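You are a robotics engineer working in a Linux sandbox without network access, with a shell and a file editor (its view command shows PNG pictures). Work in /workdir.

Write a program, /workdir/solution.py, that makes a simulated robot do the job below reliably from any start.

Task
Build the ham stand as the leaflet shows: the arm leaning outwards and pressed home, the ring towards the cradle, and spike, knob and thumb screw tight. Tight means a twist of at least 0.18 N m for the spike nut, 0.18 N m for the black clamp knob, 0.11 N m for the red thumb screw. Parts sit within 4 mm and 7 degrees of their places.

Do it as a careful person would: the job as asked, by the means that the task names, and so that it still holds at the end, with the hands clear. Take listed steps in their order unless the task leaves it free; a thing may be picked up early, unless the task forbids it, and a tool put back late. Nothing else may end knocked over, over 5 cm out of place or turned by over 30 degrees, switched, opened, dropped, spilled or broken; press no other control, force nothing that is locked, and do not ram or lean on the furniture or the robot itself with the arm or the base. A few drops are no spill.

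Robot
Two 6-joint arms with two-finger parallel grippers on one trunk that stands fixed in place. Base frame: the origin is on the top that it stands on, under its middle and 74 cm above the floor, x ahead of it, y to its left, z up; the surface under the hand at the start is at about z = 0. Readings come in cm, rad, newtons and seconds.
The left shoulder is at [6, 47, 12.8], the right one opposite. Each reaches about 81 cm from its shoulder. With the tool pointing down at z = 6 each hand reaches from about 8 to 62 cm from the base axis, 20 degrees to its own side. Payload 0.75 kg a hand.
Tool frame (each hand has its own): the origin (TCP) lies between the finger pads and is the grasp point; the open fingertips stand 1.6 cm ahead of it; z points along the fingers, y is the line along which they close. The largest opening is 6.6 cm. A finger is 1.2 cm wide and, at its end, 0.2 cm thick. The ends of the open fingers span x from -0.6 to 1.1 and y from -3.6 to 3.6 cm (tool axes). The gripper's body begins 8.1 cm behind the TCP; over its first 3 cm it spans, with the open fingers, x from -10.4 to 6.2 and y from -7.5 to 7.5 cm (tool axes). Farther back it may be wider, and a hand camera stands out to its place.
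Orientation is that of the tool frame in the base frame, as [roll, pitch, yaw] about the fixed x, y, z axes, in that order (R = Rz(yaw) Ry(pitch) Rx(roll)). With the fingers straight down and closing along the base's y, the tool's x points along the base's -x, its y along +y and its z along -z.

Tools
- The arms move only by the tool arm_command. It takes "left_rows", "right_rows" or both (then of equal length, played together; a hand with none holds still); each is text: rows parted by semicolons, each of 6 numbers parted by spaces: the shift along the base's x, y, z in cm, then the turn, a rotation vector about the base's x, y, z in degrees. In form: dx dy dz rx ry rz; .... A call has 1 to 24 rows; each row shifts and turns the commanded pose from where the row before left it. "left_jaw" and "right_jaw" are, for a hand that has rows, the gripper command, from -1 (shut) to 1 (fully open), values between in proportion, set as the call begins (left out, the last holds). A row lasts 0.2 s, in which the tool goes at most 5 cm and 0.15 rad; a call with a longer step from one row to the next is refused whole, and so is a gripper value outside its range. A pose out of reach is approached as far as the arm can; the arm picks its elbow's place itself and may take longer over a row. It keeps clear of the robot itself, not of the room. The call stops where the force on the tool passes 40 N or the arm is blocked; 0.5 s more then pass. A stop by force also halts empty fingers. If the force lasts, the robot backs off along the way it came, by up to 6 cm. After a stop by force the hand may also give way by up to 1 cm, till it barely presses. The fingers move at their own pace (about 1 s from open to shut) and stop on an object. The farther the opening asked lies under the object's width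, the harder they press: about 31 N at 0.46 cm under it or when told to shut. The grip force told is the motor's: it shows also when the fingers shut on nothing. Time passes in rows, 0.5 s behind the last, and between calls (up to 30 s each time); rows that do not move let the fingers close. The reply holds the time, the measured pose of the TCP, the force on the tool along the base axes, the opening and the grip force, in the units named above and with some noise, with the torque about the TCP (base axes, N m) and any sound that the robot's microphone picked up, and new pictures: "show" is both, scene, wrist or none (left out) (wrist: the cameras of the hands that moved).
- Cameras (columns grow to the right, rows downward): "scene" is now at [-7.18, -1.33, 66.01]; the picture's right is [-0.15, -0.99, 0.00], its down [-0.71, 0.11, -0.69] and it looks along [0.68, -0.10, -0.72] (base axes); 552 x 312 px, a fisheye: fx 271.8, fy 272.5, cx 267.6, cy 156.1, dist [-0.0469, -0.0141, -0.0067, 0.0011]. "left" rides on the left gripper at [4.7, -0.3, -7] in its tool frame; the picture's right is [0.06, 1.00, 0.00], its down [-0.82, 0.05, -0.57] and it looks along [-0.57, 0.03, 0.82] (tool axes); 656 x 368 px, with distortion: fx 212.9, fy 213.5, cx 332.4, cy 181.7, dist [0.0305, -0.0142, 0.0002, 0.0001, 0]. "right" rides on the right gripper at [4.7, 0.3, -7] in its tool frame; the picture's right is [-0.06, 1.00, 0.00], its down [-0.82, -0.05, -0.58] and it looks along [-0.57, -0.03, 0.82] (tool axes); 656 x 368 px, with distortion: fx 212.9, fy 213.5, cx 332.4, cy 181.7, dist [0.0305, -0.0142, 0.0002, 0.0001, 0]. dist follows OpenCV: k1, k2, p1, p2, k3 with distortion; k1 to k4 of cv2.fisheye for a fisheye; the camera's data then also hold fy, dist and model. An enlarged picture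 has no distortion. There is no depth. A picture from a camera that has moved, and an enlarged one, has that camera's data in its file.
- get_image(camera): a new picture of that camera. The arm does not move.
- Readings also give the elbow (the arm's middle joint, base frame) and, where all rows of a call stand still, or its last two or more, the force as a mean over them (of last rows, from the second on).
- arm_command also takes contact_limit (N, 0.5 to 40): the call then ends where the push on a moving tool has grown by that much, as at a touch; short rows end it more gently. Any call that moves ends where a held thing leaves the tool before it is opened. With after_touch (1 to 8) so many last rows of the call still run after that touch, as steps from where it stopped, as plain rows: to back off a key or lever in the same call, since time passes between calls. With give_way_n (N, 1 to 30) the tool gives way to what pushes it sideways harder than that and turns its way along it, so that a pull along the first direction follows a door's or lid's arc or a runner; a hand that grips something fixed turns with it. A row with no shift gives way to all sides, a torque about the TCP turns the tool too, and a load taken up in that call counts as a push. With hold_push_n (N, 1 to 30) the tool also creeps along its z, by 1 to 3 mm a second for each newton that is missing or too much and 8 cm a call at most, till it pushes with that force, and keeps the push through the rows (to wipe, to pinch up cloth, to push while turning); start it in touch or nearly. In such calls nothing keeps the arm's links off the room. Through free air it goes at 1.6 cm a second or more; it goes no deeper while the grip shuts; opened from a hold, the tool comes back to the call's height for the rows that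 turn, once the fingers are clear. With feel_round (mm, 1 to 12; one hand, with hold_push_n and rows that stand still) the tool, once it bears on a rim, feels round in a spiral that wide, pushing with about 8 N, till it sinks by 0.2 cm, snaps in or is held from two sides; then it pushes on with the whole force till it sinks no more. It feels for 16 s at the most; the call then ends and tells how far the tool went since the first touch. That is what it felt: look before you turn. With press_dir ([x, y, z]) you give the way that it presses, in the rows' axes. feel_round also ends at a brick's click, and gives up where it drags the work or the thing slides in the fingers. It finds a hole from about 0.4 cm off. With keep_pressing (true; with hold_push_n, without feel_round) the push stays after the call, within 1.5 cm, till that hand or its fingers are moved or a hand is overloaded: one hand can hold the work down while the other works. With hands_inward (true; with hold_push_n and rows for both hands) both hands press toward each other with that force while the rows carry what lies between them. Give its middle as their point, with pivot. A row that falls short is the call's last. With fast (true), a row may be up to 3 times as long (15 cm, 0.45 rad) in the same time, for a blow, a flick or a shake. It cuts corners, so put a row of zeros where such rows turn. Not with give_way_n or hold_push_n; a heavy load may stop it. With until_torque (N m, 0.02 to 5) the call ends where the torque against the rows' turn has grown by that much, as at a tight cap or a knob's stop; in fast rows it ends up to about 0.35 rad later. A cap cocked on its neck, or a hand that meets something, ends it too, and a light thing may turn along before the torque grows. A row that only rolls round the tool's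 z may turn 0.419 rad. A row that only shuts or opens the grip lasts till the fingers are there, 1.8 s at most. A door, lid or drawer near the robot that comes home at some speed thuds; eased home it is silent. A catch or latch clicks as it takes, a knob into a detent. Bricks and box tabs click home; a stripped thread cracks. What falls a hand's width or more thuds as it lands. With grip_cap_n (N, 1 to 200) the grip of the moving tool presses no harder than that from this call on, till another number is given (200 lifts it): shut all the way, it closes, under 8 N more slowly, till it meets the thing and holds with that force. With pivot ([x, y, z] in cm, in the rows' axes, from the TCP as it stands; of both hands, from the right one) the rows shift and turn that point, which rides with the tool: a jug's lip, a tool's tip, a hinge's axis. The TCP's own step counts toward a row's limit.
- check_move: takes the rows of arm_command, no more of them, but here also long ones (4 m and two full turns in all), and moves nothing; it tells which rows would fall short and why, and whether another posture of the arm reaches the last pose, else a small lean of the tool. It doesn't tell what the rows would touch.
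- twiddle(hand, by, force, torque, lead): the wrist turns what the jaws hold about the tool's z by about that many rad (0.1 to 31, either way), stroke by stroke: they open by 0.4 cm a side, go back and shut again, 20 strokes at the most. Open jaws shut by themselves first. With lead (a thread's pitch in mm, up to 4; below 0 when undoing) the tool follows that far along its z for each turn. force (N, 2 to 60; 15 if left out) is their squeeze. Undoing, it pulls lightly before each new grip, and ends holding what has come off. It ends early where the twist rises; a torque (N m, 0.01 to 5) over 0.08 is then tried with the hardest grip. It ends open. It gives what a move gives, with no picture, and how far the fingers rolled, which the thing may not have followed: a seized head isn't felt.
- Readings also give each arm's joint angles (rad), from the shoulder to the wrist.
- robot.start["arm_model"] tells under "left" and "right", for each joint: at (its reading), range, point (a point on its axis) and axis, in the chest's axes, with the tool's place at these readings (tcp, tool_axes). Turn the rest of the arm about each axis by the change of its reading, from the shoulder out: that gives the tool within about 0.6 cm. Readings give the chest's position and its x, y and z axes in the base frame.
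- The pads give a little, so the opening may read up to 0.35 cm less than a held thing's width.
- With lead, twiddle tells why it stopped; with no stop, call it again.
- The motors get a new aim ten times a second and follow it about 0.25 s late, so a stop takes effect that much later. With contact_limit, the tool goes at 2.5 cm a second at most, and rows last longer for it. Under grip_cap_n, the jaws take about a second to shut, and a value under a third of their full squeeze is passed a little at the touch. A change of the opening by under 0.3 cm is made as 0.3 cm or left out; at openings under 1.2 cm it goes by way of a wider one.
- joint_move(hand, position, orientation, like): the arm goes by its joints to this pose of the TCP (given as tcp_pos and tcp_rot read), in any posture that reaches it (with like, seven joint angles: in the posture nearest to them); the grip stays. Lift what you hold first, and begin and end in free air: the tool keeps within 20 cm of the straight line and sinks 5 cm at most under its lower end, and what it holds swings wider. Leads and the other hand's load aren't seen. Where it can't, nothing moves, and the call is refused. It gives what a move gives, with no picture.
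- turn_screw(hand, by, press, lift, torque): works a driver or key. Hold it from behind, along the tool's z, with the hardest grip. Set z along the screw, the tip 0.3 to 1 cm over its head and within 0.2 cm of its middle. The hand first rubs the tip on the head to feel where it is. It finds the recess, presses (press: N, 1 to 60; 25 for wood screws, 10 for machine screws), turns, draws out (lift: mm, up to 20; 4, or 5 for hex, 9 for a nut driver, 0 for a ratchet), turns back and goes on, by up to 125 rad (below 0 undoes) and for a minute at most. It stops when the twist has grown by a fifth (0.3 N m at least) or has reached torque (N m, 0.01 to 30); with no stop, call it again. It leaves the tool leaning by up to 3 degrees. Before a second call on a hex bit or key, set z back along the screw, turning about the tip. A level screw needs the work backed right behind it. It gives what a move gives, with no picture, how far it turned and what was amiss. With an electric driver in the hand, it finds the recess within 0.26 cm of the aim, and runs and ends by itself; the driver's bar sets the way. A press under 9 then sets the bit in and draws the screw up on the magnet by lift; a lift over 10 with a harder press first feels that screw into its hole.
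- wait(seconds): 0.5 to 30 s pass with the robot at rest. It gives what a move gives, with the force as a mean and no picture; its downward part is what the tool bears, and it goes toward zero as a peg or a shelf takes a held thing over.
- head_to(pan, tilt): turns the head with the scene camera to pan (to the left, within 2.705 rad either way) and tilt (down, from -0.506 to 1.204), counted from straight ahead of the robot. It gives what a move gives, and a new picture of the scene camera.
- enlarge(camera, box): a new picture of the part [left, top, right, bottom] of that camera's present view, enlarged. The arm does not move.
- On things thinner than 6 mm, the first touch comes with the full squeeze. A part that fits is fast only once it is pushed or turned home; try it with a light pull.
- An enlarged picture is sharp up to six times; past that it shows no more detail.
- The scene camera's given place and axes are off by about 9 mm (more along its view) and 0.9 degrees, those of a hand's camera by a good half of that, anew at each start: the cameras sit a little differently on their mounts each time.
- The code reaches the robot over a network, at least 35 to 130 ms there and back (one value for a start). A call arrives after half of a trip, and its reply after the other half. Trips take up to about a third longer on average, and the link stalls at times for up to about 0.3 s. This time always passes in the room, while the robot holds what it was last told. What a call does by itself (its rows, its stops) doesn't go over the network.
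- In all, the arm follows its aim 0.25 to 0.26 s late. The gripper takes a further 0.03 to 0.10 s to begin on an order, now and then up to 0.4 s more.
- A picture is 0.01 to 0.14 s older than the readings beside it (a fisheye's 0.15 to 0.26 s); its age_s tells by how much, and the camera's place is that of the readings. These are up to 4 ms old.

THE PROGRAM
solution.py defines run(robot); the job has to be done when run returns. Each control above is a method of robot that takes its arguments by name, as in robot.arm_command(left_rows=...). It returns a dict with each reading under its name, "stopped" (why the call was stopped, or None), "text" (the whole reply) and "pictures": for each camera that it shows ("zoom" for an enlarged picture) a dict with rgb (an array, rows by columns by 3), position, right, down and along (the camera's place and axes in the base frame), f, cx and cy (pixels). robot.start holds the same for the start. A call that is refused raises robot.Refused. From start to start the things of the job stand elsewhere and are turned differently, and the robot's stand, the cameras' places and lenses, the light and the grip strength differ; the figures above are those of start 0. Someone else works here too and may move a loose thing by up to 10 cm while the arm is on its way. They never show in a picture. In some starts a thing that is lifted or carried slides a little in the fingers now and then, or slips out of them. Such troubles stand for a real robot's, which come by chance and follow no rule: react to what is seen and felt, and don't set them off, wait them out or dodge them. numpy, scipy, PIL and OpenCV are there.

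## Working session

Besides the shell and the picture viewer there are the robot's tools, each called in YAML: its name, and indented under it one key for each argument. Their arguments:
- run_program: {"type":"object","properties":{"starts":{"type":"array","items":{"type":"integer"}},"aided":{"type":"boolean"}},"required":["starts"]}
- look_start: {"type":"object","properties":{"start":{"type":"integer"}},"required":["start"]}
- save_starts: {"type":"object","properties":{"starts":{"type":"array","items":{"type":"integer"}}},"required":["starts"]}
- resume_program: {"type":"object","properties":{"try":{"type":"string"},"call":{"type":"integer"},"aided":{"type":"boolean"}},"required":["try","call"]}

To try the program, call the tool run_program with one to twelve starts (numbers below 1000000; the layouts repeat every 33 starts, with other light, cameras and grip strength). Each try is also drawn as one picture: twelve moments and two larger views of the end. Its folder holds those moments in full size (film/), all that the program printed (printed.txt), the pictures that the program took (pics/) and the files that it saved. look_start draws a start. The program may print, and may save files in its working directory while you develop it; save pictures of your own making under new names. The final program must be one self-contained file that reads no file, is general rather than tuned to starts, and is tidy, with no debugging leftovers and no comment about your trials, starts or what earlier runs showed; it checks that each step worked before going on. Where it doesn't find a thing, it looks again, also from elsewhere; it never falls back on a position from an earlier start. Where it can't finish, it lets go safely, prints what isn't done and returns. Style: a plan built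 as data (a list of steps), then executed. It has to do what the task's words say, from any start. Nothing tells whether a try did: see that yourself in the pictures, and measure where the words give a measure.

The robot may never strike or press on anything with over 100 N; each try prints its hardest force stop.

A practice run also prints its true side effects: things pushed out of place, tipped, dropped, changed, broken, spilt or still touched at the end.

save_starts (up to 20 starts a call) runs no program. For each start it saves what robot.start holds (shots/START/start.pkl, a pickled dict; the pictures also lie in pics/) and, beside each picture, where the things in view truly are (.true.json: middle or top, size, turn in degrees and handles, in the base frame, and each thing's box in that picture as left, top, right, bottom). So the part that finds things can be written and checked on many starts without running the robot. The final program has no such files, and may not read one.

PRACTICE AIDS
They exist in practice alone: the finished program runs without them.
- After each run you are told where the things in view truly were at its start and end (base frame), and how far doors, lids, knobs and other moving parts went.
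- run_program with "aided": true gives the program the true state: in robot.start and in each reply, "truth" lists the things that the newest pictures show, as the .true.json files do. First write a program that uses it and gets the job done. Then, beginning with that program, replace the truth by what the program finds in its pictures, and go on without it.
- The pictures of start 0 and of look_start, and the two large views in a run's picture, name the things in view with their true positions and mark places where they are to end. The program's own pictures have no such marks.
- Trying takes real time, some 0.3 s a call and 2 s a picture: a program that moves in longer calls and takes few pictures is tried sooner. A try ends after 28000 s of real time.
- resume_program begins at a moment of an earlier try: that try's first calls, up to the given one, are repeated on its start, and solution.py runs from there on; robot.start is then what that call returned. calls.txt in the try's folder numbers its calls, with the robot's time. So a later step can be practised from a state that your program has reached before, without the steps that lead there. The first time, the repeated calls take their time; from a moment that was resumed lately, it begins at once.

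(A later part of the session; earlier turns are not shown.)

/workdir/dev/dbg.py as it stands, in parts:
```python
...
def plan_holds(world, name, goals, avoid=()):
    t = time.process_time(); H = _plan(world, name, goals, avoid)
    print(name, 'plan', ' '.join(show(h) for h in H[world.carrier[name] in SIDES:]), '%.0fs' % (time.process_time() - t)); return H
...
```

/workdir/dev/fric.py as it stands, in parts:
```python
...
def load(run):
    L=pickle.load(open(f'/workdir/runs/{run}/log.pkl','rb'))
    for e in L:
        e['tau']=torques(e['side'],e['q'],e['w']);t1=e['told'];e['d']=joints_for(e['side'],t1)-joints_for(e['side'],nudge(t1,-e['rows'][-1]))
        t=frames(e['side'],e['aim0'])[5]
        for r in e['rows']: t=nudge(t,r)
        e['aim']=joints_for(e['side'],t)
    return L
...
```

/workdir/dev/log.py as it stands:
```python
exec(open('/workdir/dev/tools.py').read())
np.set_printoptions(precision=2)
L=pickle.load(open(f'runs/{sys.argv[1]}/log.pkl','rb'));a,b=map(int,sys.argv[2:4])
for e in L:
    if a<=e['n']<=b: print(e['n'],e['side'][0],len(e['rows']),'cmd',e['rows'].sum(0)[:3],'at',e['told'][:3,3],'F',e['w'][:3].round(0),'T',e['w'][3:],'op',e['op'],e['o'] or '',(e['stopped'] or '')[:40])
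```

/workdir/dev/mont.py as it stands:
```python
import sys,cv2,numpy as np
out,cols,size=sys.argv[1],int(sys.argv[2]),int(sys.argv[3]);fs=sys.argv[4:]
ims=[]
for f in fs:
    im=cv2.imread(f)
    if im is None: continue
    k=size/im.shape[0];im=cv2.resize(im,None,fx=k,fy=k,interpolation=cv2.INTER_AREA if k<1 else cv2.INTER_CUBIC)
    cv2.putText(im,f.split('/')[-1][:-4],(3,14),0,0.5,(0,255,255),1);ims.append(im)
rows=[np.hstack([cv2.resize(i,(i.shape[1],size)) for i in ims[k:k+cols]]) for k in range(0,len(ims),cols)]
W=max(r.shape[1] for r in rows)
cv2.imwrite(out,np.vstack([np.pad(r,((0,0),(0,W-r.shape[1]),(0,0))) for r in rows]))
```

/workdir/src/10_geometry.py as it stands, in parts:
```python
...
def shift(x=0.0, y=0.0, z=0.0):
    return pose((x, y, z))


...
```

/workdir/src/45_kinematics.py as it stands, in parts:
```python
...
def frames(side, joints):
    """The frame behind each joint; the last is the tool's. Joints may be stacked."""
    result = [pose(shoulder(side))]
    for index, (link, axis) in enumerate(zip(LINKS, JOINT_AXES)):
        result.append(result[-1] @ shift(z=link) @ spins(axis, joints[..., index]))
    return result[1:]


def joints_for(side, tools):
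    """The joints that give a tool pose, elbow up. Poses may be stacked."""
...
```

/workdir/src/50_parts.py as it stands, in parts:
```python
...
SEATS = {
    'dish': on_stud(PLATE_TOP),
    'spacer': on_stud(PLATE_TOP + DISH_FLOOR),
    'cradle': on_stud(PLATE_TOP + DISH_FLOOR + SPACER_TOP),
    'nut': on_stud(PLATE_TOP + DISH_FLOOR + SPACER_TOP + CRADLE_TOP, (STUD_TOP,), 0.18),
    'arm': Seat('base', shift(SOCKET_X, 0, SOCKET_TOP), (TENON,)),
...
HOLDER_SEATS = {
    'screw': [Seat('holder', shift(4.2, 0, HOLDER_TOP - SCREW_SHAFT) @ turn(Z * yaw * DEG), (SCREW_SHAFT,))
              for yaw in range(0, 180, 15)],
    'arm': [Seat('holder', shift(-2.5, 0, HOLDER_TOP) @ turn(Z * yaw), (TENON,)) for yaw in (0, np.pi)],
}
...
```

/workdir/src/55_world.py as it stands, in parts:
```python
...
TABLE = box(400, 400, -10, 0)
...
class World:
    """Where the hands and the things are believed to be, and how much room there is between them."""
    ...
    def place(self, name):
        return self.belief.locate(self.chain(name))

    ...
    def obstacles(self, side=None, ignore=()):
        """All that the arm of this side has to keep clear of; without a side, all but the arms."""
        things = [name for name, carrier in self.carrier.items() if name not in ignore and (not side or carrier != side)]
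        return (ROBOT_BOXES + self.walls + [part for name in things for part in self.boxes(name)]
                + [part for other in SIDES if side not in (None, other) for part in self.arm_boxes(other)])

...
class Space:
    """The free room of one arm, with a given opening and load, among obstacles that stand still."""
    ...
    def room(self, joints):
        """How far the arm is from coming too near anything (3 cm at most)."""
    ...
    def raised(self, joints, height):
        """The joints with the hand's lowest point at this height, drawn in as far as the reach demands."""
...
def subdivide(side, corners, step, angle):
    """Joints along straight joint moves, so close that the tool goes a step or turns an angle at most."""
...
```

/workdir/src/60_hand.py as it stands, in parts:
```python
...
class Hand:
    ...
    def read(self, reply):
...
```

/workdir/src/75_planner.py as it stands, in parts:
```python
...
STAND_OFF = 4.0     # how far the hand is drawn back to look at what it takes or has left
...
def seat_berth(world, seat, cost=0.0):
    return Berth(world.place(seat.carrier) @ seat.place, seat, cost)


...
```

```bash
cd /workdir && cat tmp/plan_all.txt | cut -c1-200; grep -v '^   #\|^== mark\|^\.\.\.' runs/025_start8/printed.txt | cut -c1-170 | awk '!/stroke/ || NR%3==0' | head -120
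```

```text
0 ok [11.5  7.8  0.6]
0 di:1 sp:1 cr:1 nu:3 ar:1 ri:1 wa:1 kn:1 sc:3 23s
1 ok [ 3.6 12.1  5.8]
1 di:1 sp:1 cr:1 nu:3 ar:1 ri:1 wa:1 kn:1 sc:3 18s
2 ok [5.1 9.7 2.4]
2 di:1 sp:1 cr:1 nu:2 ar:2 ri:2 wa:1 kn:1 screw:FAIL 23s
3 [ 5.8 -0.7 -7.6] drag 13.5 [-2. 24.] -1 l(42,9 t0) ['dish'] 6s dish 2 3 ok [ 3.2 10.8  4.8]
3 di:1 sp:1 cr:1 nu:2 ar:2 ri:2 wa:1 kn:1 screw:FAIL 32s
4 ok [5.1 7.9 1.2]
4 di:1 sp:1 cr:1 nu:2 ar:2 ri:1 wa:1 kn:1 sc:3 20s
5 ok [ 1.8 10.7  4.4]
5 di:1 sp:1 cr:1 nu:2 ar:1 ri:1 wa:1 kn:1 sc:2 19s
6 ok [ 6.8 14.6  7.2]
6 di:1 sp:1 cr:1 nu:3 ar:2 ri:2 wa:2 kn:2 screw:FAIL 31s
7 ok [ 3.6 12.1  5.8]
7 di:1 sp:1 cr:1 nu:3 ar:1 ri:1 wa:1 kn:2 sc:2 15s
8 ok [13.9 10.   2.5]
8 di:1 sp:1 cr:1 nu:2 ar:1 ri:1 wa:1 kn:1 sc:2 22s
9 [14.4  2.1 -5.1] drag 13.5 [-12.  -8.] -14 r(34,-6 t0) ['dish', 'ring'] 4s dish 2 ring 2 9 ok [11.3 12.3  4.3]
9 di:1 sp:1 cr:1 nu:2 ar:1 ri:1 wa:1 kn:1 sc:3 23s
10 ok [2.4 6.7 5.7]
10 di:1 sp:1 cr:1 nu:2 arm:FAIL ri:1 wa:2 kn:2 screw:FAIL 21s
11 ok [ 3.6 12.1  5.8]
11 di:1 sp:1 cr:1 nu:3 ar:2 ri:1 wa:1 kn:1 sc:3 25s
12 [ 5.1 -1.2 -4.1] drag 13.5 [-2. 12.] 14 l(38,8 t0) ['spacer', 'nut'] 2s spacer 2 nut 2 12 ok [6.2 7.1 3.2]
12 di:1 sp:1 cr:1 nu:3 ar:2 ri:2 wa:2 kn:2 screw:FAIL 25s
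13 ok [ 7.7 10.6  3.5]
13 di:1 sp:1 cr:1 nu:2 ar:1 ri:1 wa:1 kn:1 sc:2 22s
14 [ 5.9 -0.8 -2.8] drag 13.5 [-4. -8.] -12 r(41,-12 t0) ['washer', 'knob'] 1s washer 2 knob 2 14 ok [5.1 6.2 3.1]
14 di:1 sp:1 cr:1 nu:2 ar:2 ri:1 wa:1 kn:1 sc:2 20s
15 ok [5.1 7.9 1.2]
15 di:1 sp:1 cr:1 nu:2 ar:1 ri:1 wa:1 kn:1 sc:2 22s
16 ok [ 9.1 13.4  6.7]
16 di:1 sp:1 cr:1 nu:2 arm:FAIL ri:2 wa:2 kn:2 screw:FAIL 26s
17 [ 7.4 -9.5 -9.5] drag 13.5 [-6. 22.] 30 l(44,-2 t30) [] 1s 17 ok [5.8 5.  2.5]
17 di:1 sp:1 cr:1 nu:2 ar:2 ri:2 wa:2 kn:2 screw:FAIL 22s
18 [ 8.8  5.3 -1.7] drag 13.5 [-10.  -2.] -13 r(36,-13 t0) [] 1s 18 ok [ 9.3 11.4  3.6]
18 di:1 sp:1 cr:1 nu:2 ar:1 ri:1 wa:1 kn:1 sc:3 28s
19 [ 7.7  5.4 -0.7] drag 13.5 [-2.  6.] 4 l(38,16 t0) [] 1s 19 ok [3.4 9.5 3.3]
19 di:1 sp:1 cr:1 nu:2 ar:2 ri:2 wa:2 kn:2 screw:FAIL 19s
20 [17.5  6.8 -0.8] drag -11.0 [ 0. -4.] 0 l(26,16 t0) [] 1s 20 ok [14.7  9.4  1.9]
20 di:1 sp:1 cr:1 nu:2 ar:1 ri:1 wa:1 kn:1 sc:3 22s
21 [ 5.  -0.9 -1.9] drag 13.5 [-4. -6.] -9 r(41,-12 t0) [] 1s 21 ok [3.6 5.1 3.1]
21 di:1 sp:1 cr:1 nu:2 arm:FAIL ri:1 wa:1 kn:1 sc:2 14s
22 [10.  -5.9 -8.7] drag 13.5 [-10.  16.] 13 r(41,-3 t25) ['cradle'] 2s cradle 2 22 ok [10.2  4.5  4. ]
22 di:1 sp:1 cr:1 nu:2 ar:2 ri:2 wa:2 kn:2 screw:FAIL 21s
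23 ok [0.8 1.5 2.7]
23 di:1 sp:1 cr:1 nu:2 ar:1 ri:1 wa:1 kn:1 sc:2 12s
24 [17.5  6.8 -0.8] drag -11.0 [ 0. -4.] 0 l(26,16 t0) [] 2s 24 ok [14.7  9.4  1.9]
24 di:1 sp:1 cr:1 nu:2 ar:2 ri:1 wa:1 kn:1 sc:2 26s
25 ok [5.1 7.9 1.2]
25 di:1 sp:1 cr:1 nu:3 ar:1 ri:1 wa:1 kn:1 sc:2 17s
26 [14.2  0.2  1.9] drag 13.5 [ 2. -2.] 1 r(15,-4 t0) [] 1s 26 ok [13.9  2.7  2.8]
26 di:2 sp:2 cr:2 nu:3 ar:1 ri:1 wa:1 kn:1 sc:3 25s
27 [ 8.4 -7.9 -8. ] drag 13.5 [-10. -10.] -7 l(40,-0 t20) [] 1s 27 ok [6.6 3.  2.5]
27 di:1 sp:1 cr:2 nu:3 ar:2 ri:1 wa:1 kn:1 sc:3 9s
28 ok [10.8 13.7  5.9]
28 di:1 sp:1 cr:1 nu:3 ar:1 ri:1 wa:1 kn:1 sc:2 16s
29 [17.5  6.8 -0.8] drag -11.0 [ 0. -4.] 0 l(26,16 t0) [] 1s 29 ok [14.7  9.4  1.9]
29 di:1 sp:1 cr:1 nu:2 ar:1 ri:1 wa:1 kn:1 sc:3 21s
30 [11.  -3.9 -3.9] drag -11.0 [-12.  -4.] 4 r(21,-12 t0) ['ring'] 1s ring 2 30 ok [5.4 4.4 3.4]
30 di:1 sp:1 cr:1 nu:2 ar:2 ri:1 wa:1 kn:1 sc:2 7s
31 [12.1  2.3 -4.7] drag 13.5 [-10.  -8.] -12 r(36,-8 t0) ['spacer', 'ring'] 3s spacer 2 ring 2 31 ok [ 8.8 12.   4.2]
31 di:1 sp:1 cr:1 nu:3 ar:1 ri:1 wa:1 kn:1 screw:FAIL 22s
32 [12.1  2.3 -4.7] drag 13.5 [-8. -6.] -10 r(36,-8 t0) ['ring', 'washer'] 3s ring 2 washer 2 32 ok [9.9 9.9 2.2]
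32 di:1 sp:1 cr:1 nu:2 arm:FAIL ri:1 wa:1 kn:1 sc:2 17s
leaflet 1.79; base 1.80; holder 1.85; arm 1.66; cradle 1.62; dish 1.53; ring 1.46; spacer 1.78; knob 1.69; washer 1.63; screw 1.57; nut 1.41;    #3 chart scene leaflet[56
dish plan l(36, 35 t 0) l(b 31, 13 t 1) 3s
dish plan l(b 31, 13 t 1) 0s
   dish through gate 4.25 [ 0.05 -0.11  3.88] axis [-0.2  0.3] yaw 44.9 F [1.2, -1.3, 3.3] op 0.27
   dish through gate 3.16 [-0.03  0.01  2.72] axis [-0.2 -0.2] yaw 44.6 F [0.2, -1.6, 3.1] op 0.27
   dish down [-0.06  0.    0.01] axis [-0.2 -0.2] yaw 44.7 F [1.4, -1.8, 5.9] op 0.27
spacer plan l(32, 44 t 0) l(b 26, 11 t 0) 10s
spacer plan l(b 26, 11 t 1) 0s
   spacer through gate 3.85 [-0.21 -0.03  3.31] axis [ 0.2 -0.1] yaw 14.9 F [0.8, -1.5, 5.0] op 4.1
   spacer through gate 2.76 [-0.04  0.09  2.25] axis [ 0.1 -0.3] yaw 14.8 F [0.9, -3.4, 4.1] op 4.1
   spacer down [-0.04 -0.    0.03] axis [ 0.1 -0.4] yaw 14.8 F [0.9, -2.4, 6.3] op 4.1
cradle plan l( 1, 19 t 0) l(b 26, 11 t 0) 0s
cradle plan l(b 26, 11 t 1) 0s
   cradle through gate 1.85 [0.05 0.05 1.38] axis [-0.3 -0.1] yaw -179.8 F [1.2, -1.8, 3.4] op 4.95
   cradle through gate 0.76 [0.02 0.02 0.47] axis [-0.3 -0.2] yaw -179.8 F [0.3, -0.1, 8.6] op 4.95
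   cradle down [0.02 0.06 0.  ] axis [-0.2 -0.1] yaw -179.8 F [1.3, -0.8, 6.0] op 4.95
nut plan l(47, 28 t16) l(45, 29 t 5) l(46, 30 t45) l(37, 32 t45) l(36, 32 t 0) l(b 26, 11 t 0) 2s
nut plan l(45, 30 t 6) l(46, 30 t45) l(37, 32 t45) l(36, 32 t 0) l(b 26, 11 t 0) 2s
nut plan l(46, 30 t45) l(39, 34 t45) l(38, 34 t 0) l(b 26, 11 t 0) 2s
nut plan l(46, 31 t44) l(44, 30 t 0) l(b 26, 11 t 0) 1s
   STOPPED stopped in row 1 (left hand): the held thing left the tool; the commanded pose is now the measured one
fit nut: the nut is not where it should be
nut 1.37;    #35 chart left nut[45.7 29.8  1.3] MISSING []
nut plan l(45, 30 t45) l(39, 34 t45) l(38, 34 t 0) l(b 26, 11 t 0) 2s
nut plan l(39, 34 t45) l(38, 34 t 0) l(b 26, 11 t 0) 2s
nut plan l(38, 34 t 0) l(b 26, 11 t 0) 1s
nut plan l(b 26, 11 t 1) 0s
   nut through gate 1.05 [ 0.02 -0.01  0.79] axis [-0.2 -0.2] yaw 130.1 F [0.5, -2.0, 12.0] op 2.42
  stroke 5.75 h 0.52 T -0.02 op 2.5 2.5 False
  stroke 5.76 h 0.22 T -0.02 op 2.5 2.5 False
   STOPPED stopped in row 23 (left hand): the torque grew by the amount asked; the commanded pose is now the measured one
   twists [0.   0.14 0.21 0.25 0.29 0.28 0.3  0.3  0.32]
  stroke 3.31 h 0.11 T 0.32 op 2.46 2.46 True
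nut [ -0.04   0.01   0.06   0.18   0.26 125.38]
arm plan r(40,-11 t20) r(b 27,-14 t70) 0s
arm plan r(b 27,-14 t70) 0s
   arm through gate 2.25 [0.12 0.03 2.11] axis [ 0.3 -0.2] yaw -0.3 F [4.2, -0.2, 8.4] op 3.0
   STOPPED stopped in row 3 (right hand): it sank and bears again, or is held from two sides; the commanded pose is now t
   arm felt [ 0.25 -0.03  0.31] axis [-0.1 -0.3] yaw -0.7 F [-2.0, -1.0, 0.7] op 3.0
   SOUND 334 heard: snap
   arm down [ 0.27 -0.14  0.17] axis [-0.3  0.7] yaw 0.2 F [-13.7, -11.6, 9.8] op 3.0
ring plan r(25,-46 t 0) r(a 26,-11 t 0) 0s
ring plan r(a 26,-11 t 0) 0s
   ring through gate 2.68 [0.14 0.09 2.06] axis [-0.2 -0.2] yaw -0.1 F [9.5, 15.5, 6.1] op 1.83
   ring through gate 0.62 [ 0.01 -0.14  0.31] axis [ 0.3 -0.1] yaw 0.2 F [7.2, 12.8, 4.3] op 1.83
   ring down [-0.05 -0.13  0.12] axis [ 0.6 -0.2] yaw 0.1 F [7.7, 14.8, 8.5] op 1.83
washer plan r(13,-24 t 0) r(a 26,-16 t 0) 3s
washer plan r(a 26,-16 t 2) 0s
   washer through gate 1.90 [-0.1   0.01  1.43] axis [ 0.4 -0. ] yaw 104.8 F [1.9, 2.9, 7.0] op 2.54
   washer down [-0.04  0.01  0.08] axis [ 0.4 -0.2] yaw 104.7 F [2.1, 2.2, 10.5] op 2.54
knob plan r(48,-32 t 0) r(a 26,-16 t 0) 0s
knob plan r(a 26,-16 t 1) 0s
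   knob through gate 1.03 [-0.02  0.05  0.85] axis [ 0.5 -0.3] yaw -155.1 F [1.4, 3.9, 16.8] op 3.24
  stroke 1.40 h 0.78 T 0.09 op 3.31 3.31 False
  stroke 1.39 h 0.70 T 0.02 op 3.28 3.28 False
  stroke 1.38 h 0.62 T 0.07 op 3.31 3.31 False
  stroke 1.39 h 0.52 T 0.06 op 3.28 3.28 False
  stroke 1.39 h 0.44 T 0.07 op 3.28 3.28 False
   twists [0.   0.05 0.06 0.04 0.07 0.08 0.04 0.08 0.07 0.07 0.04 0.1  0.07 0.07 0.05 0.11 0.05 0.08 0.08 0.02 0.07 0.09 0.09 0.04]
  stroke 1.39 h 0.28 T 0.02 op 3.31 3.31 False
  stroke 1.39 h 0.20 T 0.07 op 3.31 3.28 False
   twists [0.   0.04 0.04 0.04 0.09 0.08 0.08 0.09 0.08 0.17 0.26 0.4 ]
  stroke 1.71 h 0.15 T 0.40 op 3.28 3.24 True
knob [-0.01  0.01  0.06  0.56 -1.08 33.98]
screw plan r(45,-22 t33) r(h 32,-31 t70) r(h 31,-30 t 1) r(r 26,-11 t 1) 2s
screw plan r(h 32,-31 t67) r(h 31,-30 t 1) r(r 26,-11 t 1) 1s
   screw through gate 1.87 [-0.04 -0.1   1.36] axis [0.1 0.4] yaw -0.0 F [0.4, -0.2, 3.9] op 3.28
   screw down [ 0.02 -0.06 -0.07] axis [0.1 0.3] yaw 0.2 F [-7.3, -0.1, 7.8] op 3.28
screw plan r(h 31,-30 t 2) r(r 26,-11 t 1) 0s
screw plan r(r 26,-11 t 2) 0s
   screw through gate 1.87 [0.06 0.12 1.45] axis [ 0.4 -0.2] yaw -134.9 F [8.4, 15.5, 10.6] op 3.28
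  stroke 3.06 h 0.94 T 0.04 op 3.31 3.35 False
  stroke 3.14 h 0.76 T 0.04 op 3.35 3.35 False
  stroke 3.15 h 0.47 T 0.05 op 3.31 3.35 False
  stroke 3.14 h 0.22 T 0.05 op 3.31 3.35 False
   STOPPED stopped in row 22 (right hand): the torque grew by the amount asked; the commanded pose is now the measured on
   twists [0.   0.2  0.29]
screw [   0.05   -0.06   -0.02   -0.21   -0.55 -100.06]
inspect dish there [-0.1   0.02  0.03  0.03  0.04 45.44]
inspect spacer hidden [-0.09  0.    0.02 -0.28 -0.41 14.56]
inspect cradle there [   0.03    0.01    0.03    0.09    0.44 -179.85]
inspect nut there [ -0.02   0.01   0.     0.14   0.07 125.39]
inspect arm there [ 0.05 -0.02  0.1  -0.    0.23  0.15]
inspect ring there [ 0.    0.    0.01  0.27 -1.57 -1.97]
inspect washer there [-0.   -0.02  0.05 -0.7   1.04  0.06]
inspect knob there [ 0.01  0.03  0.    0.41 -0.88 33.9 ]
inspect screw there [ -0.01  -0.05   0.03  -0.53  -0.67 -99.63]
calls 803 real 1694 s | 175:the nut is not where it should be
```

View /workdir/runs/025_start8/film.png

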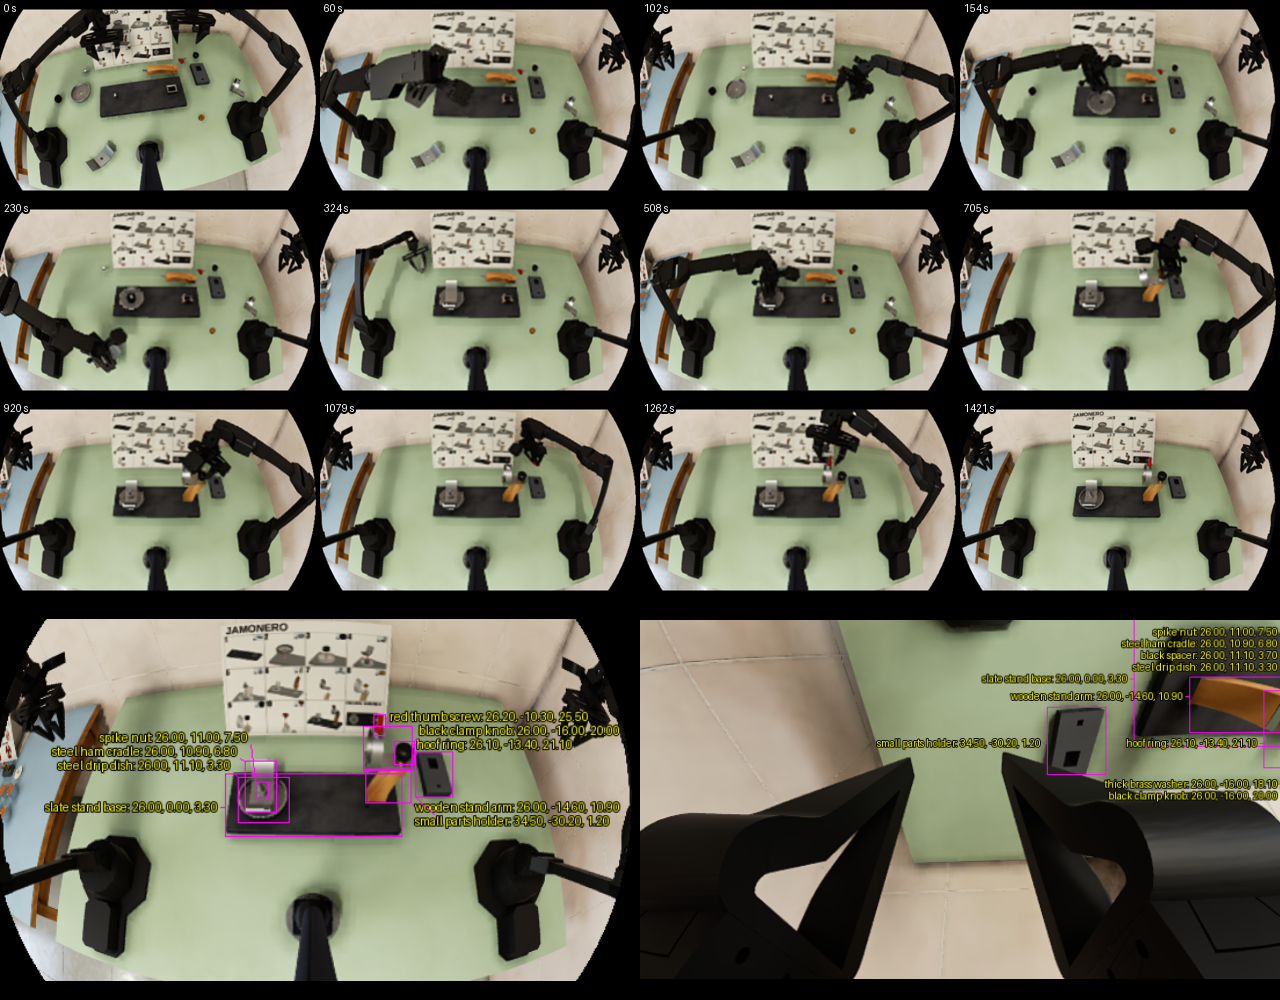

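```bash
cd /workdir && (git init -q 2>/dev/null; printf 'runs\nshots\ntmp\nstart0\n' > .gitignore; git add -A >/dev/null 2>&1; git -c user.name=a -c user.email=a@b commit -qm "first full run" ; git log --oneline | head -2); grep -v '^   #\|^\.\.\.' runs/025_start18/printed.txt | cut -c1-150 | grep -v 'stroke\|mark' | sed -n 2,62p
```

```text
drag [ 8.35  5.92 -0.98] 13.5 [-4.22 -4.12  0.    0.    0.   -0.13] r(36,-14 t 1) []
dish plan l(57, 27 t 0) l(b 31,  4 t 0) 3s
dish plan l(b 31,  4 t 1) 0s
   dish through gate 4.25 [-0.02 -0.09  3.78] axis [-0.  -0.1] yaw 60.1 F [-0.3, 0.7, 2.3] op 0.18
   dish through gate 3.16 [-0.06 -0.04  2.72] axis [0.1 0.1] yaw 59.9 F [-0.2, -0.5, 3.4] op 0.18
   dish down [-0.03 -0.02  0.08] axis [-0.1  0. ] yaw 59.7 F [0.7, -2.3, 8.5] op 0.18
spacer plan l( 7, 10 t 0) l(b 35,  7 t 0) 15s
spacer plan l(b 35,  7 t 1) 0s
   spacer through gate 3.85 [-0.03 -0.15  3.14] axis [-0.3  0.1] yaw -0.1 F [-0.1, 1.4, 2.9] op 4.02
   spacer through gate 2.76 [-0.01 -0.04  2.23] axis [-0.1  0. ] yaw -0.1 F [0.0, -0.3, 3.7] op 4.02
   spacer down [ 0.04 -0.01  0.02] axis [-0.2 -0.1] yaw -0.1 F [1.1, -4.1, 8.1] op 4.02
cradle plan l(34, 46 t 0) l(b 35,  7 t 0) 0s
cradle plan l(b 35,  7 t 0) 0s
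   cradle through gate 1.85 [ 0.   -0.03  1.29] axis [-0.1  0.2] yaw -179.7 F [0.0, 0.1, 2.6] op 4.95
   cradle through gate 0.76 [-0.09  0.03  0.01] axis [ 0.1 -0.1] yaw -179.8 F [0.3, -0.8, 2.3] op 4.95
   cradle down [-0.05  0.04 -0.02] axis [-0.1 -0.2] yaw -179.8 F [2.2, -3.3, 8.7] op 4.95
nut plan l(63, 45 t 5) l(41, 42 t 5) l(42, 42 t40) l(48, 45 t50) l(48, 46 t 0) l(b 35,  7 t 0) 2s
nut plan l(41, 47 t 5) l(42, 48 t45) l(48, 43 t45) l(48, 44 t 0) l(b 35,  7 t 0) 2s
nut plan l(42, 48 t45) l(40, 45 t45) l(40, 46 t 0) l(b 35,  7 t 0) 2s
nut plan l(40, 45 t44) l(40, 46 t 0) l(b 35,  7 t 0) 1s
nut plan l(40, 46 t 0) l(b 35,  7 t 0) 1s
nut plan l(b 35,  7 t 1) 0s
   nut through gate 1.05 [-0.01 -0.01  0.79] axis [0.1 0.1] yaw 59.9 F [-3.1, 3.9, 12.2] op 2.43
   STOPPED stopped in row 24 (left hand): the torque grew by the amount asked; the commanded pose is now the measured one
   twists [0.   0.16 0.23 0.18 0.24 0.25 0.23 0.28 0.3  0.29 0.32 0.36]
nut [-0.06  0.    0.01  0.14  0.24 51.38]
arm plan r(50,-17 t30) r(b 31,-18 t61) 0s
arm plan r(b 30,-18 t61) 0s
   arm through gate 2.25 [0.02 0.03 2.04] axis [0.1 0. ] yaw -0.2 F [3.3, -1.8, 9.7] op 3.0
   STOPPED stopped in row 3 (right hand): it sank and bears again, or is held from two sides; the commanded pose is now t
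   arm felt [ 0.25 -0.05  0.17] axis [-0.1  0.1] yaw -0.2 F [-4.3, -2.7, 1.1] op 3.0
   arm down [ 0.24 -0.04  0.16] axis [-0.2  0.3] yaw -0.1 F [-13.5, -11.9, 10.6] op 3.0
   SOUND 364 heard: snap
ring plan r(26,-39 t 0) r(a 31,-14 t 1) 0s
ring plan r(a 31,-14 t 1) 0s
   ring through gate 2.68 [ 0.03 -0.02  2.21] axis [ 0.1 -0.2] yaw -0.1 F [10.4, 14.0, 7.2] op 1.83
   ring through gate 0.62 [-0.1  -0.    0.12] axis [ 0.3 -0.1] yaw 0.2 F [6.2, 8.6, 4.3] op 1.83
   ring down [-0.09 -0.01  0.13] axis [ 0.7 -0.3] yaw 0.3 F [8.8, 12.3, 6.3] op 1.83
washer plan r(61,-38 t 0) r(a 30,-19 t 0) 2s
washer plan r(a 30,-19 t 0) 0s
   washer through gate 1.90 [ 0.04 -0.07  1.67] axis [ 0.3 -0.3] yaw -180.0 F [8.3, 9.9, 6.1] op 2.58
   STOPPED stopped in row 3 (right hand): it sank and bears again, or is held from two sides; the commanded pose is now t
   washer felt [-0.08  0.03 -0.08] axis [ 1.9 -1.1] yaw -179.9 F [1.1, 0.9, 2.5] op 2.58
   washer down [-0.06  0.01 -0.03] axis [ 0.2 -0.2] yaw 179.9 F [-5.2, -7.6, 0.1] op 2.58
knob plan r(26,-28 t 0) r(a 30,-19 t 0) 0s
fit knob: the right hand has no free way
knob plan r(26,-28 t 0) r(a 30,-19 t 0) 0s
fit knob: the right hand has no free way
knob plan r(26,-28 t 0) r(a 30,-19 t 0) 0s
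fit knob: the right hand has no free way
knob plan r(26,-28 t 0) r(a 30,-19 t 0) 0s
fit knob: the right hand has no free way
knob plan r(26,-28 t 0) r(a 30,-19 t 0) 0s
fit knob: the right hand has no free way
knob plan r(26,-28 t 0) r(a 30,-19 t 0) 0s
fit knob: the right hand has no free way
knob plan r(26,-28 t 0) r(a 30,-19 t 0) 0s
fit knob: the right hand has no free way
calls 429 real 872 s | 429:the right hand has no free way | 429:the right hand has no free way | 429:the right hand has no free way | 429:the right habash: git: command not found
bash: git: command not found
```

```bash
cd /workdir && grep -n 'mark\|nut' runs/025_start8/printed.txt | sed -n '12,60p' | cut -c1-150; ls runs/025_start18/mark* | tr '\n' ' ' | sed 's/runs\/025_start18\///g'
```

```text
50:== mark 116: begin fit cradle
55:== mark 126: pick cradle
65:== mark 143: let_go cradle
66:== mark 143: begin fit nut
67:nut plan l(47, 28 t16) l(45, 29 t 5) l(46, 30 t45) l(37, 32 t45) l(36, 32 t 0) l(b 26, 11 t 0) 2s
68:   #27 left nut sup 0.68 surp 3.8 d [-0.37 -0.35 -0.03] [-0.7  0.4 -0.1]
69:   #27 left nut WARY sup 0.68 surp 1.0 d [-0.37 -0.35 -0.03] [-0.8  0.5 -0.1]
70:   #28 left nut sup 0.61 surp 1.4 d [ 0.04 -0.   -0.01] [-0.5  0.3 -0.3]
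71:   #29 left nut sup 0.54 surp 1.0 d [-0.01  0.01  0.13] [ 0.9 -2.1  0.2]
72:== mark 153: pick nut
73:nut plan l(45, 30 t 6) l(46, 30 t45) l(37, 32 t45) l(36, 32 t 0) l(b 26, 11 t 0) 2s
74:   #30 left nut sup 0.52 surp 1.1 d [-0.03 -0.05 -0.03] [ 0.6 -0.5  0.1]
75:   #31 left nut sup 0.56 surp 0.7 d [-0.03 -0.05 -0.  ] [-0.   0.5 -0.7]
76:== mark 161: let_go nut
77:nut plan l(46, 30 t45) l(39, 34 t45) l(38, 34 t 0) l(b 26, 11 t 0) 2s
78:   #32 left nut sup 0.73 surp 2.0 d [-0.18 -0.11 -0.11] [ 0.6 -1.   0.5]
79:   #33 left nut sup 0.73 surp 1.7 d [-0.1  -0.07 -0.02] [ 0.4 -0.9  0.3]
80:   #34 left nut sup 0.13 surp 0.4 d [-0.04 -0.    0.03] [ 0.3  1.1 -0.3]
81:   #34 left nut WARY sup 0.78 surp 2.9 d [-0.17 -0.03 -1.5 ] [ 1.4 -0.6 -0.8]
82:== mark 174: pick nut
83:nut plan l(46, 31 t44) l(44, 30 t 0) l(b 26, 11 t 0) 1s
85:fit nut: the nut is not where it should be
86:nut 1.37;    #35 chart left nut[45.7 29.8  1.3] MISSING []
87:nut plan l(45, 30 t45) l(39, 34 t45) l(38, 34 t 0) l(b 26, 11 t 0) 2s
88:   #36 left nut sup 0.73 surp 1.1 d [-0.03  0.02 -0.  ] [ 0.5 -0.7  0.3]
89:   #37 left nut sup 0.73 surp 1.0 d [ 0.01 -0.02 -0.  ] [ 0.4 -0.5  0.2]
90:   #38 left nut sup 0.82 surp 0.4 d [0.03 0.02 0.06] [ 0.5 -0.2  0.1]
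91:== mark 191: pick nut
92:nut plan l(39, 34 t45) l(38, 34 t 0) l(b 26, 11 t 0) 2s
93:   #39 left nut sup 0.79 surp 0.4 d [-0.   -0.01 -0.04] [0.1 0.2 0.1]
94:   #40 left nut sup 0.81 surp 0.9 d [-0.04  0.04  0.05] [0.2 0.6 0.5]
95:== mark 201: let_go nut
96:nut plan l(38, 34 t 0) l(b 26, 11 t 0) 1s
97:   #41 left nut sup 0.63 surp 1.6 d [ 0.12 -0.05  0.04] [-0.2 -1.  -0.2]
98:   #42 left nut sup 0.69 surp 1.2 d [ 0.   -0.    0.05] [-0.1 -0.7 -0.1]
99:   #43 left nut sup 0.74 surp 0.8 d [0.05 0.   0.  ] [ 0.1 -1.  -2.2]
100:== mark 211: pick nut
101:nut plan l(b 26, 11 t 1) 0s
102:   #44 left nut sup 0.84 surp 0.7 d [ 0.01 -0.01 -0.05] [ 0.   0.1 -0.6]
105:   nut through gate 1.05 [ 0.02 -0.01  0.79] axis [-0.2 -0.2] yaw 130.1 F [0.5, -2.0, 12.0] op 2.42
106:   #45 left nut sup 0.65 surp 0.9 d [-0.05  0.02  0.07] [0.1 1.4 0.4]
107:== mark 223: let_go nut
108:== mark 223: begin tighten nut
109:   #46 left nut sup 0.55 surp 0.6 d [-0.    0.02  0.04] [0.1 0.1 0.1]
113:   #47 left nut sup 0.73 surp 1.1 d [-0.03  0.05  0.06] [0.3 0.2 2.8]
119:   #48 left nut sup 0.50 surp 1.2 d [ 0.05 -0.05  0.02] [-0.9 -0.3  0.2]
120:nut [ -0.04   0.01   0.06   0.18   0.26 125.38]
121:== mark 308: begin fit arm
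126:== mark 322: pick arm
mark_111.pkl mark_124.pkl mark_13.pkl mark_142.pkl mark_155.pkl mark_173.pkl mark_187.pkl mark_196.pkl mark_206.pkl mark_215.pkl mark_231.pkl mark_242.pkl mark_31.pkl mark_329.pkl mark_342.pkl mark_356.pkl mark_366.pkl mark_380.pkl mark_396.pkl mark_412.pkl mark_429.pkl mark_51.pkl mark_72.pkl mark_90.pkl 
```

```bash
cd /workdir && rm -f .gitignore && mkdir -p backups && cp -r src backups/025 && cat >> dev/tools.py <<'E'
def load_mark(f):
    d=pickle.load(open(f'/workdir/runs/{f}.pkl','rb'));w=World();w.__dict__.update(d['world']);w.belief.__dict__.update(d['belief'])
    w.seats={n:SEATS[n] if s<0 else HOLDER_SEATS[n][s] for n,s in w.seats.items()};return w
E
cat > tmp/t.py <<'E'
exec(open('/workdir/dev/tools.py').read())
w=load_mark('025_start18/mark_429');H=plan_holds(w,'knob',[seat_berth(w,SEATS['knob'])]);h=H[0]
tool=w.place('knob')@h.spin@h.grasp.tool@shift(z=-STAND_OFF)
sp=Space('right',[TABLE]+w.obstacles('right'),h.grasp.opening)
a,b=joints_for('right',w.place('right')),joints_for('right',tool);print(a,b,sp.room(a),sp.room(b),w.place('right')[:3,3],tool[:3,3],tool[:3,0])
for hh in (4,14,19,25,31):
    ra,rb=sp.raised(a,hh),sp.raised(b,hh);print(hh,frames('right',ra)[5][:3,3],frames('right',rb)[5][:3,3])
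    for u,v in ((a,ra),(ra,rb),(rb,b)): print('    ',np.array([sp.room(q) for q in subdivide('right',[u,v],1.5,.1)]).round(1))
E
python tmp/t.py; python dev/log.py 025_start8 162 176 | cut -c1-170; python dev/mont.py tmp/a.png 3 260 runs/025_start8/v03{1,2,3,4,6,8}.jpg
```

```text
[ 0.853  0.204  1.36   0.012  1.556 -0.515] [0.772 0.081 2.082 0.001 0.979 2.608] 2.156961059341102 0.5685800571302049 [ 29.912 -19.247  22.961] [ 25.594 -27.907   6.549] [0.262 0.965 0.   ]
4 [ 29.912 -19.247  22.961] [ 25.594 -27.907   6.549]
     [2.2]
     [ 2.2  1.8  1.4  1.   0.8  0.6  0.3  0.  -0.1 -0.4 -0.7 -0.9 -1.1 -1.5 -1.7 -1.6 -1.8 -1.5 -1.7 -1.6 -1.8 -1.8 -1.5 -1.2 -1.  -0.7 -1.  -0.6 -0.7 -0.8 -0.8 -0.6  0.   0.6]
     [0.6]
14 [ 29.912 -19.247  22.961] [ 25.594 -27.907  15.602]
     [2.2]
     [ 2.2  2.   1.8  1.7  1.6  1.4  1.1  0.9  0.6  0.3  0.1 -0.1 -0.2 -0.2 -0.4 -0.4 -0.3 -0.1 -0.1  0.   0.2  0.4  0.7  0.9  1.3  1.6  2.1  2.6  3.   3.   3.   3.   3. ]
     [3.  2.2 1.6 0.9 0.4 0.3 0.4 0.6]
19 [ 29.912 -19.247  22.961] [ 25.594 -27.907  20.602]
     [2.2]
     [2.2 2.1 2.1 2.  2.1 2.1 1.9 1.8 1.7 1.6 1.4 1.3 1.2 1.1 1.  1.  1.1 1.3 1.6 1.7 1.9 2.1 2.4 2.7 3.  3.  3.  3.  3.  3.  3.  3.  3. ]
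     [3.  3.  3.  3.  2.1 1.3 0.8 0.2 0.2 0.3 0.6]
25 [ 29.912 -19.247  26.623] [ 25.594 -27.907  26.602]
     [2.2 3.  3.  3. ]
     [3. 3. 3. 3. 3. 3. 3. 3. 3. 3. 3. 3. 3. 3. 3. 3. 3. 3. 3. 3. 3. 3. 3. 3. 3. 3. 3. 3. 3. 3. 3. 3. 3.]
     [ 3.   3.   3.   3.   3.   3.   3.   3.   2.5  1.4  0.7  0.3 -0.3 -0.1  0.1  0.6]
31 [ 29.912 -19.247  32.623] [ 25.594 -27.907  32.602]
     [2.2 3.  3.  3.  3.  3.  3.  3. ]
     [3. 3. 3. 3. 3. 3. 3. 3. 3. 3. 3. 3. 3. 3. 3. 3. 3. 3. 3. 3. 3. 3. 3. 3. 3. 3. 3. 3. 3. 3. 3. 3. 3.]
     [ 3.   3.   3.   3.   3.   3.   3.   3.   3.   3.   3.   3.   2.6  1.3  0.4 -0.1 -0.6 -0.1 -0.   0.6]
162 l 9 cmd [-0.39  0.47 13.35] at [44.35 29.7  20.25] F [-11.   6.  -6.] T [ 0.03 -0.27 -0.01] op 3.94  
163 l 16 cmd [-2.56  1.18 -1.42] at [41.82 30.87 18.87] F [-13.   3.  -4.] T [ 0.09 -0.24  0.05] op 3.94  
164 l 16 cmd [ 3.08  0.56 -5.97] at [44.8  31.47 13.02] F [-15.   3.  -2.] T [-0.1   0.23 -0.05] op 3.94  
165 l 3 cmd [ 2.74 -0.41 -8.19] at [47.47 31.1   4.85] F [-16.   3.   1.] T [-0.12  0.22 -0.05] op 3.94  
167 l 2 cmd [-1.3  -0.7  -0.44] at [46.27 30.45  3.24] F [19. -4. -4.] T [-0.09  0.22 -0.03] op 3.94  
168 l 1 cmd [ 0.35 -0.26  0.67] at [46.38 30.3   3.6 ] F [-1.  0. -6.] T [ 0.11 -0.22  0.03] op 3.94  
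170 l 2 cmd [-1.38 -0.46 -1.63] at [45.27 29.77  2.33] F [19. -4. -4.] T [ 0.13  0.18 -0.13] op 3.94  
171 l 1 cmd [-0.4  -0.12 -0.74] at [44.94 29.6   2.03] F [14. -3. -3.] T [ 0.03  0.13 -0.09] op 3.94  
172 l 1 cmd [0. 0. 0.] at [44.84 29.59  1.84] F [17. -3.  0.] T [ 0.15  0.15 -0.17] op 2.46 {'grip_cap_n': 200} 
173 l 1 cmd [ 0.28 -0.11  2.11] at [44.76 29.55  3.35] F [ 1. -0. -6.] T [ 0.16 -0.24  0.02] op 2.5  
176 l 15 cmd [ 3.23  1.07 15.72] at [48.55 30.45 19.36] F [18. -6.  3.] T [-0.03  0.23 -0.01] op 6.59  
```

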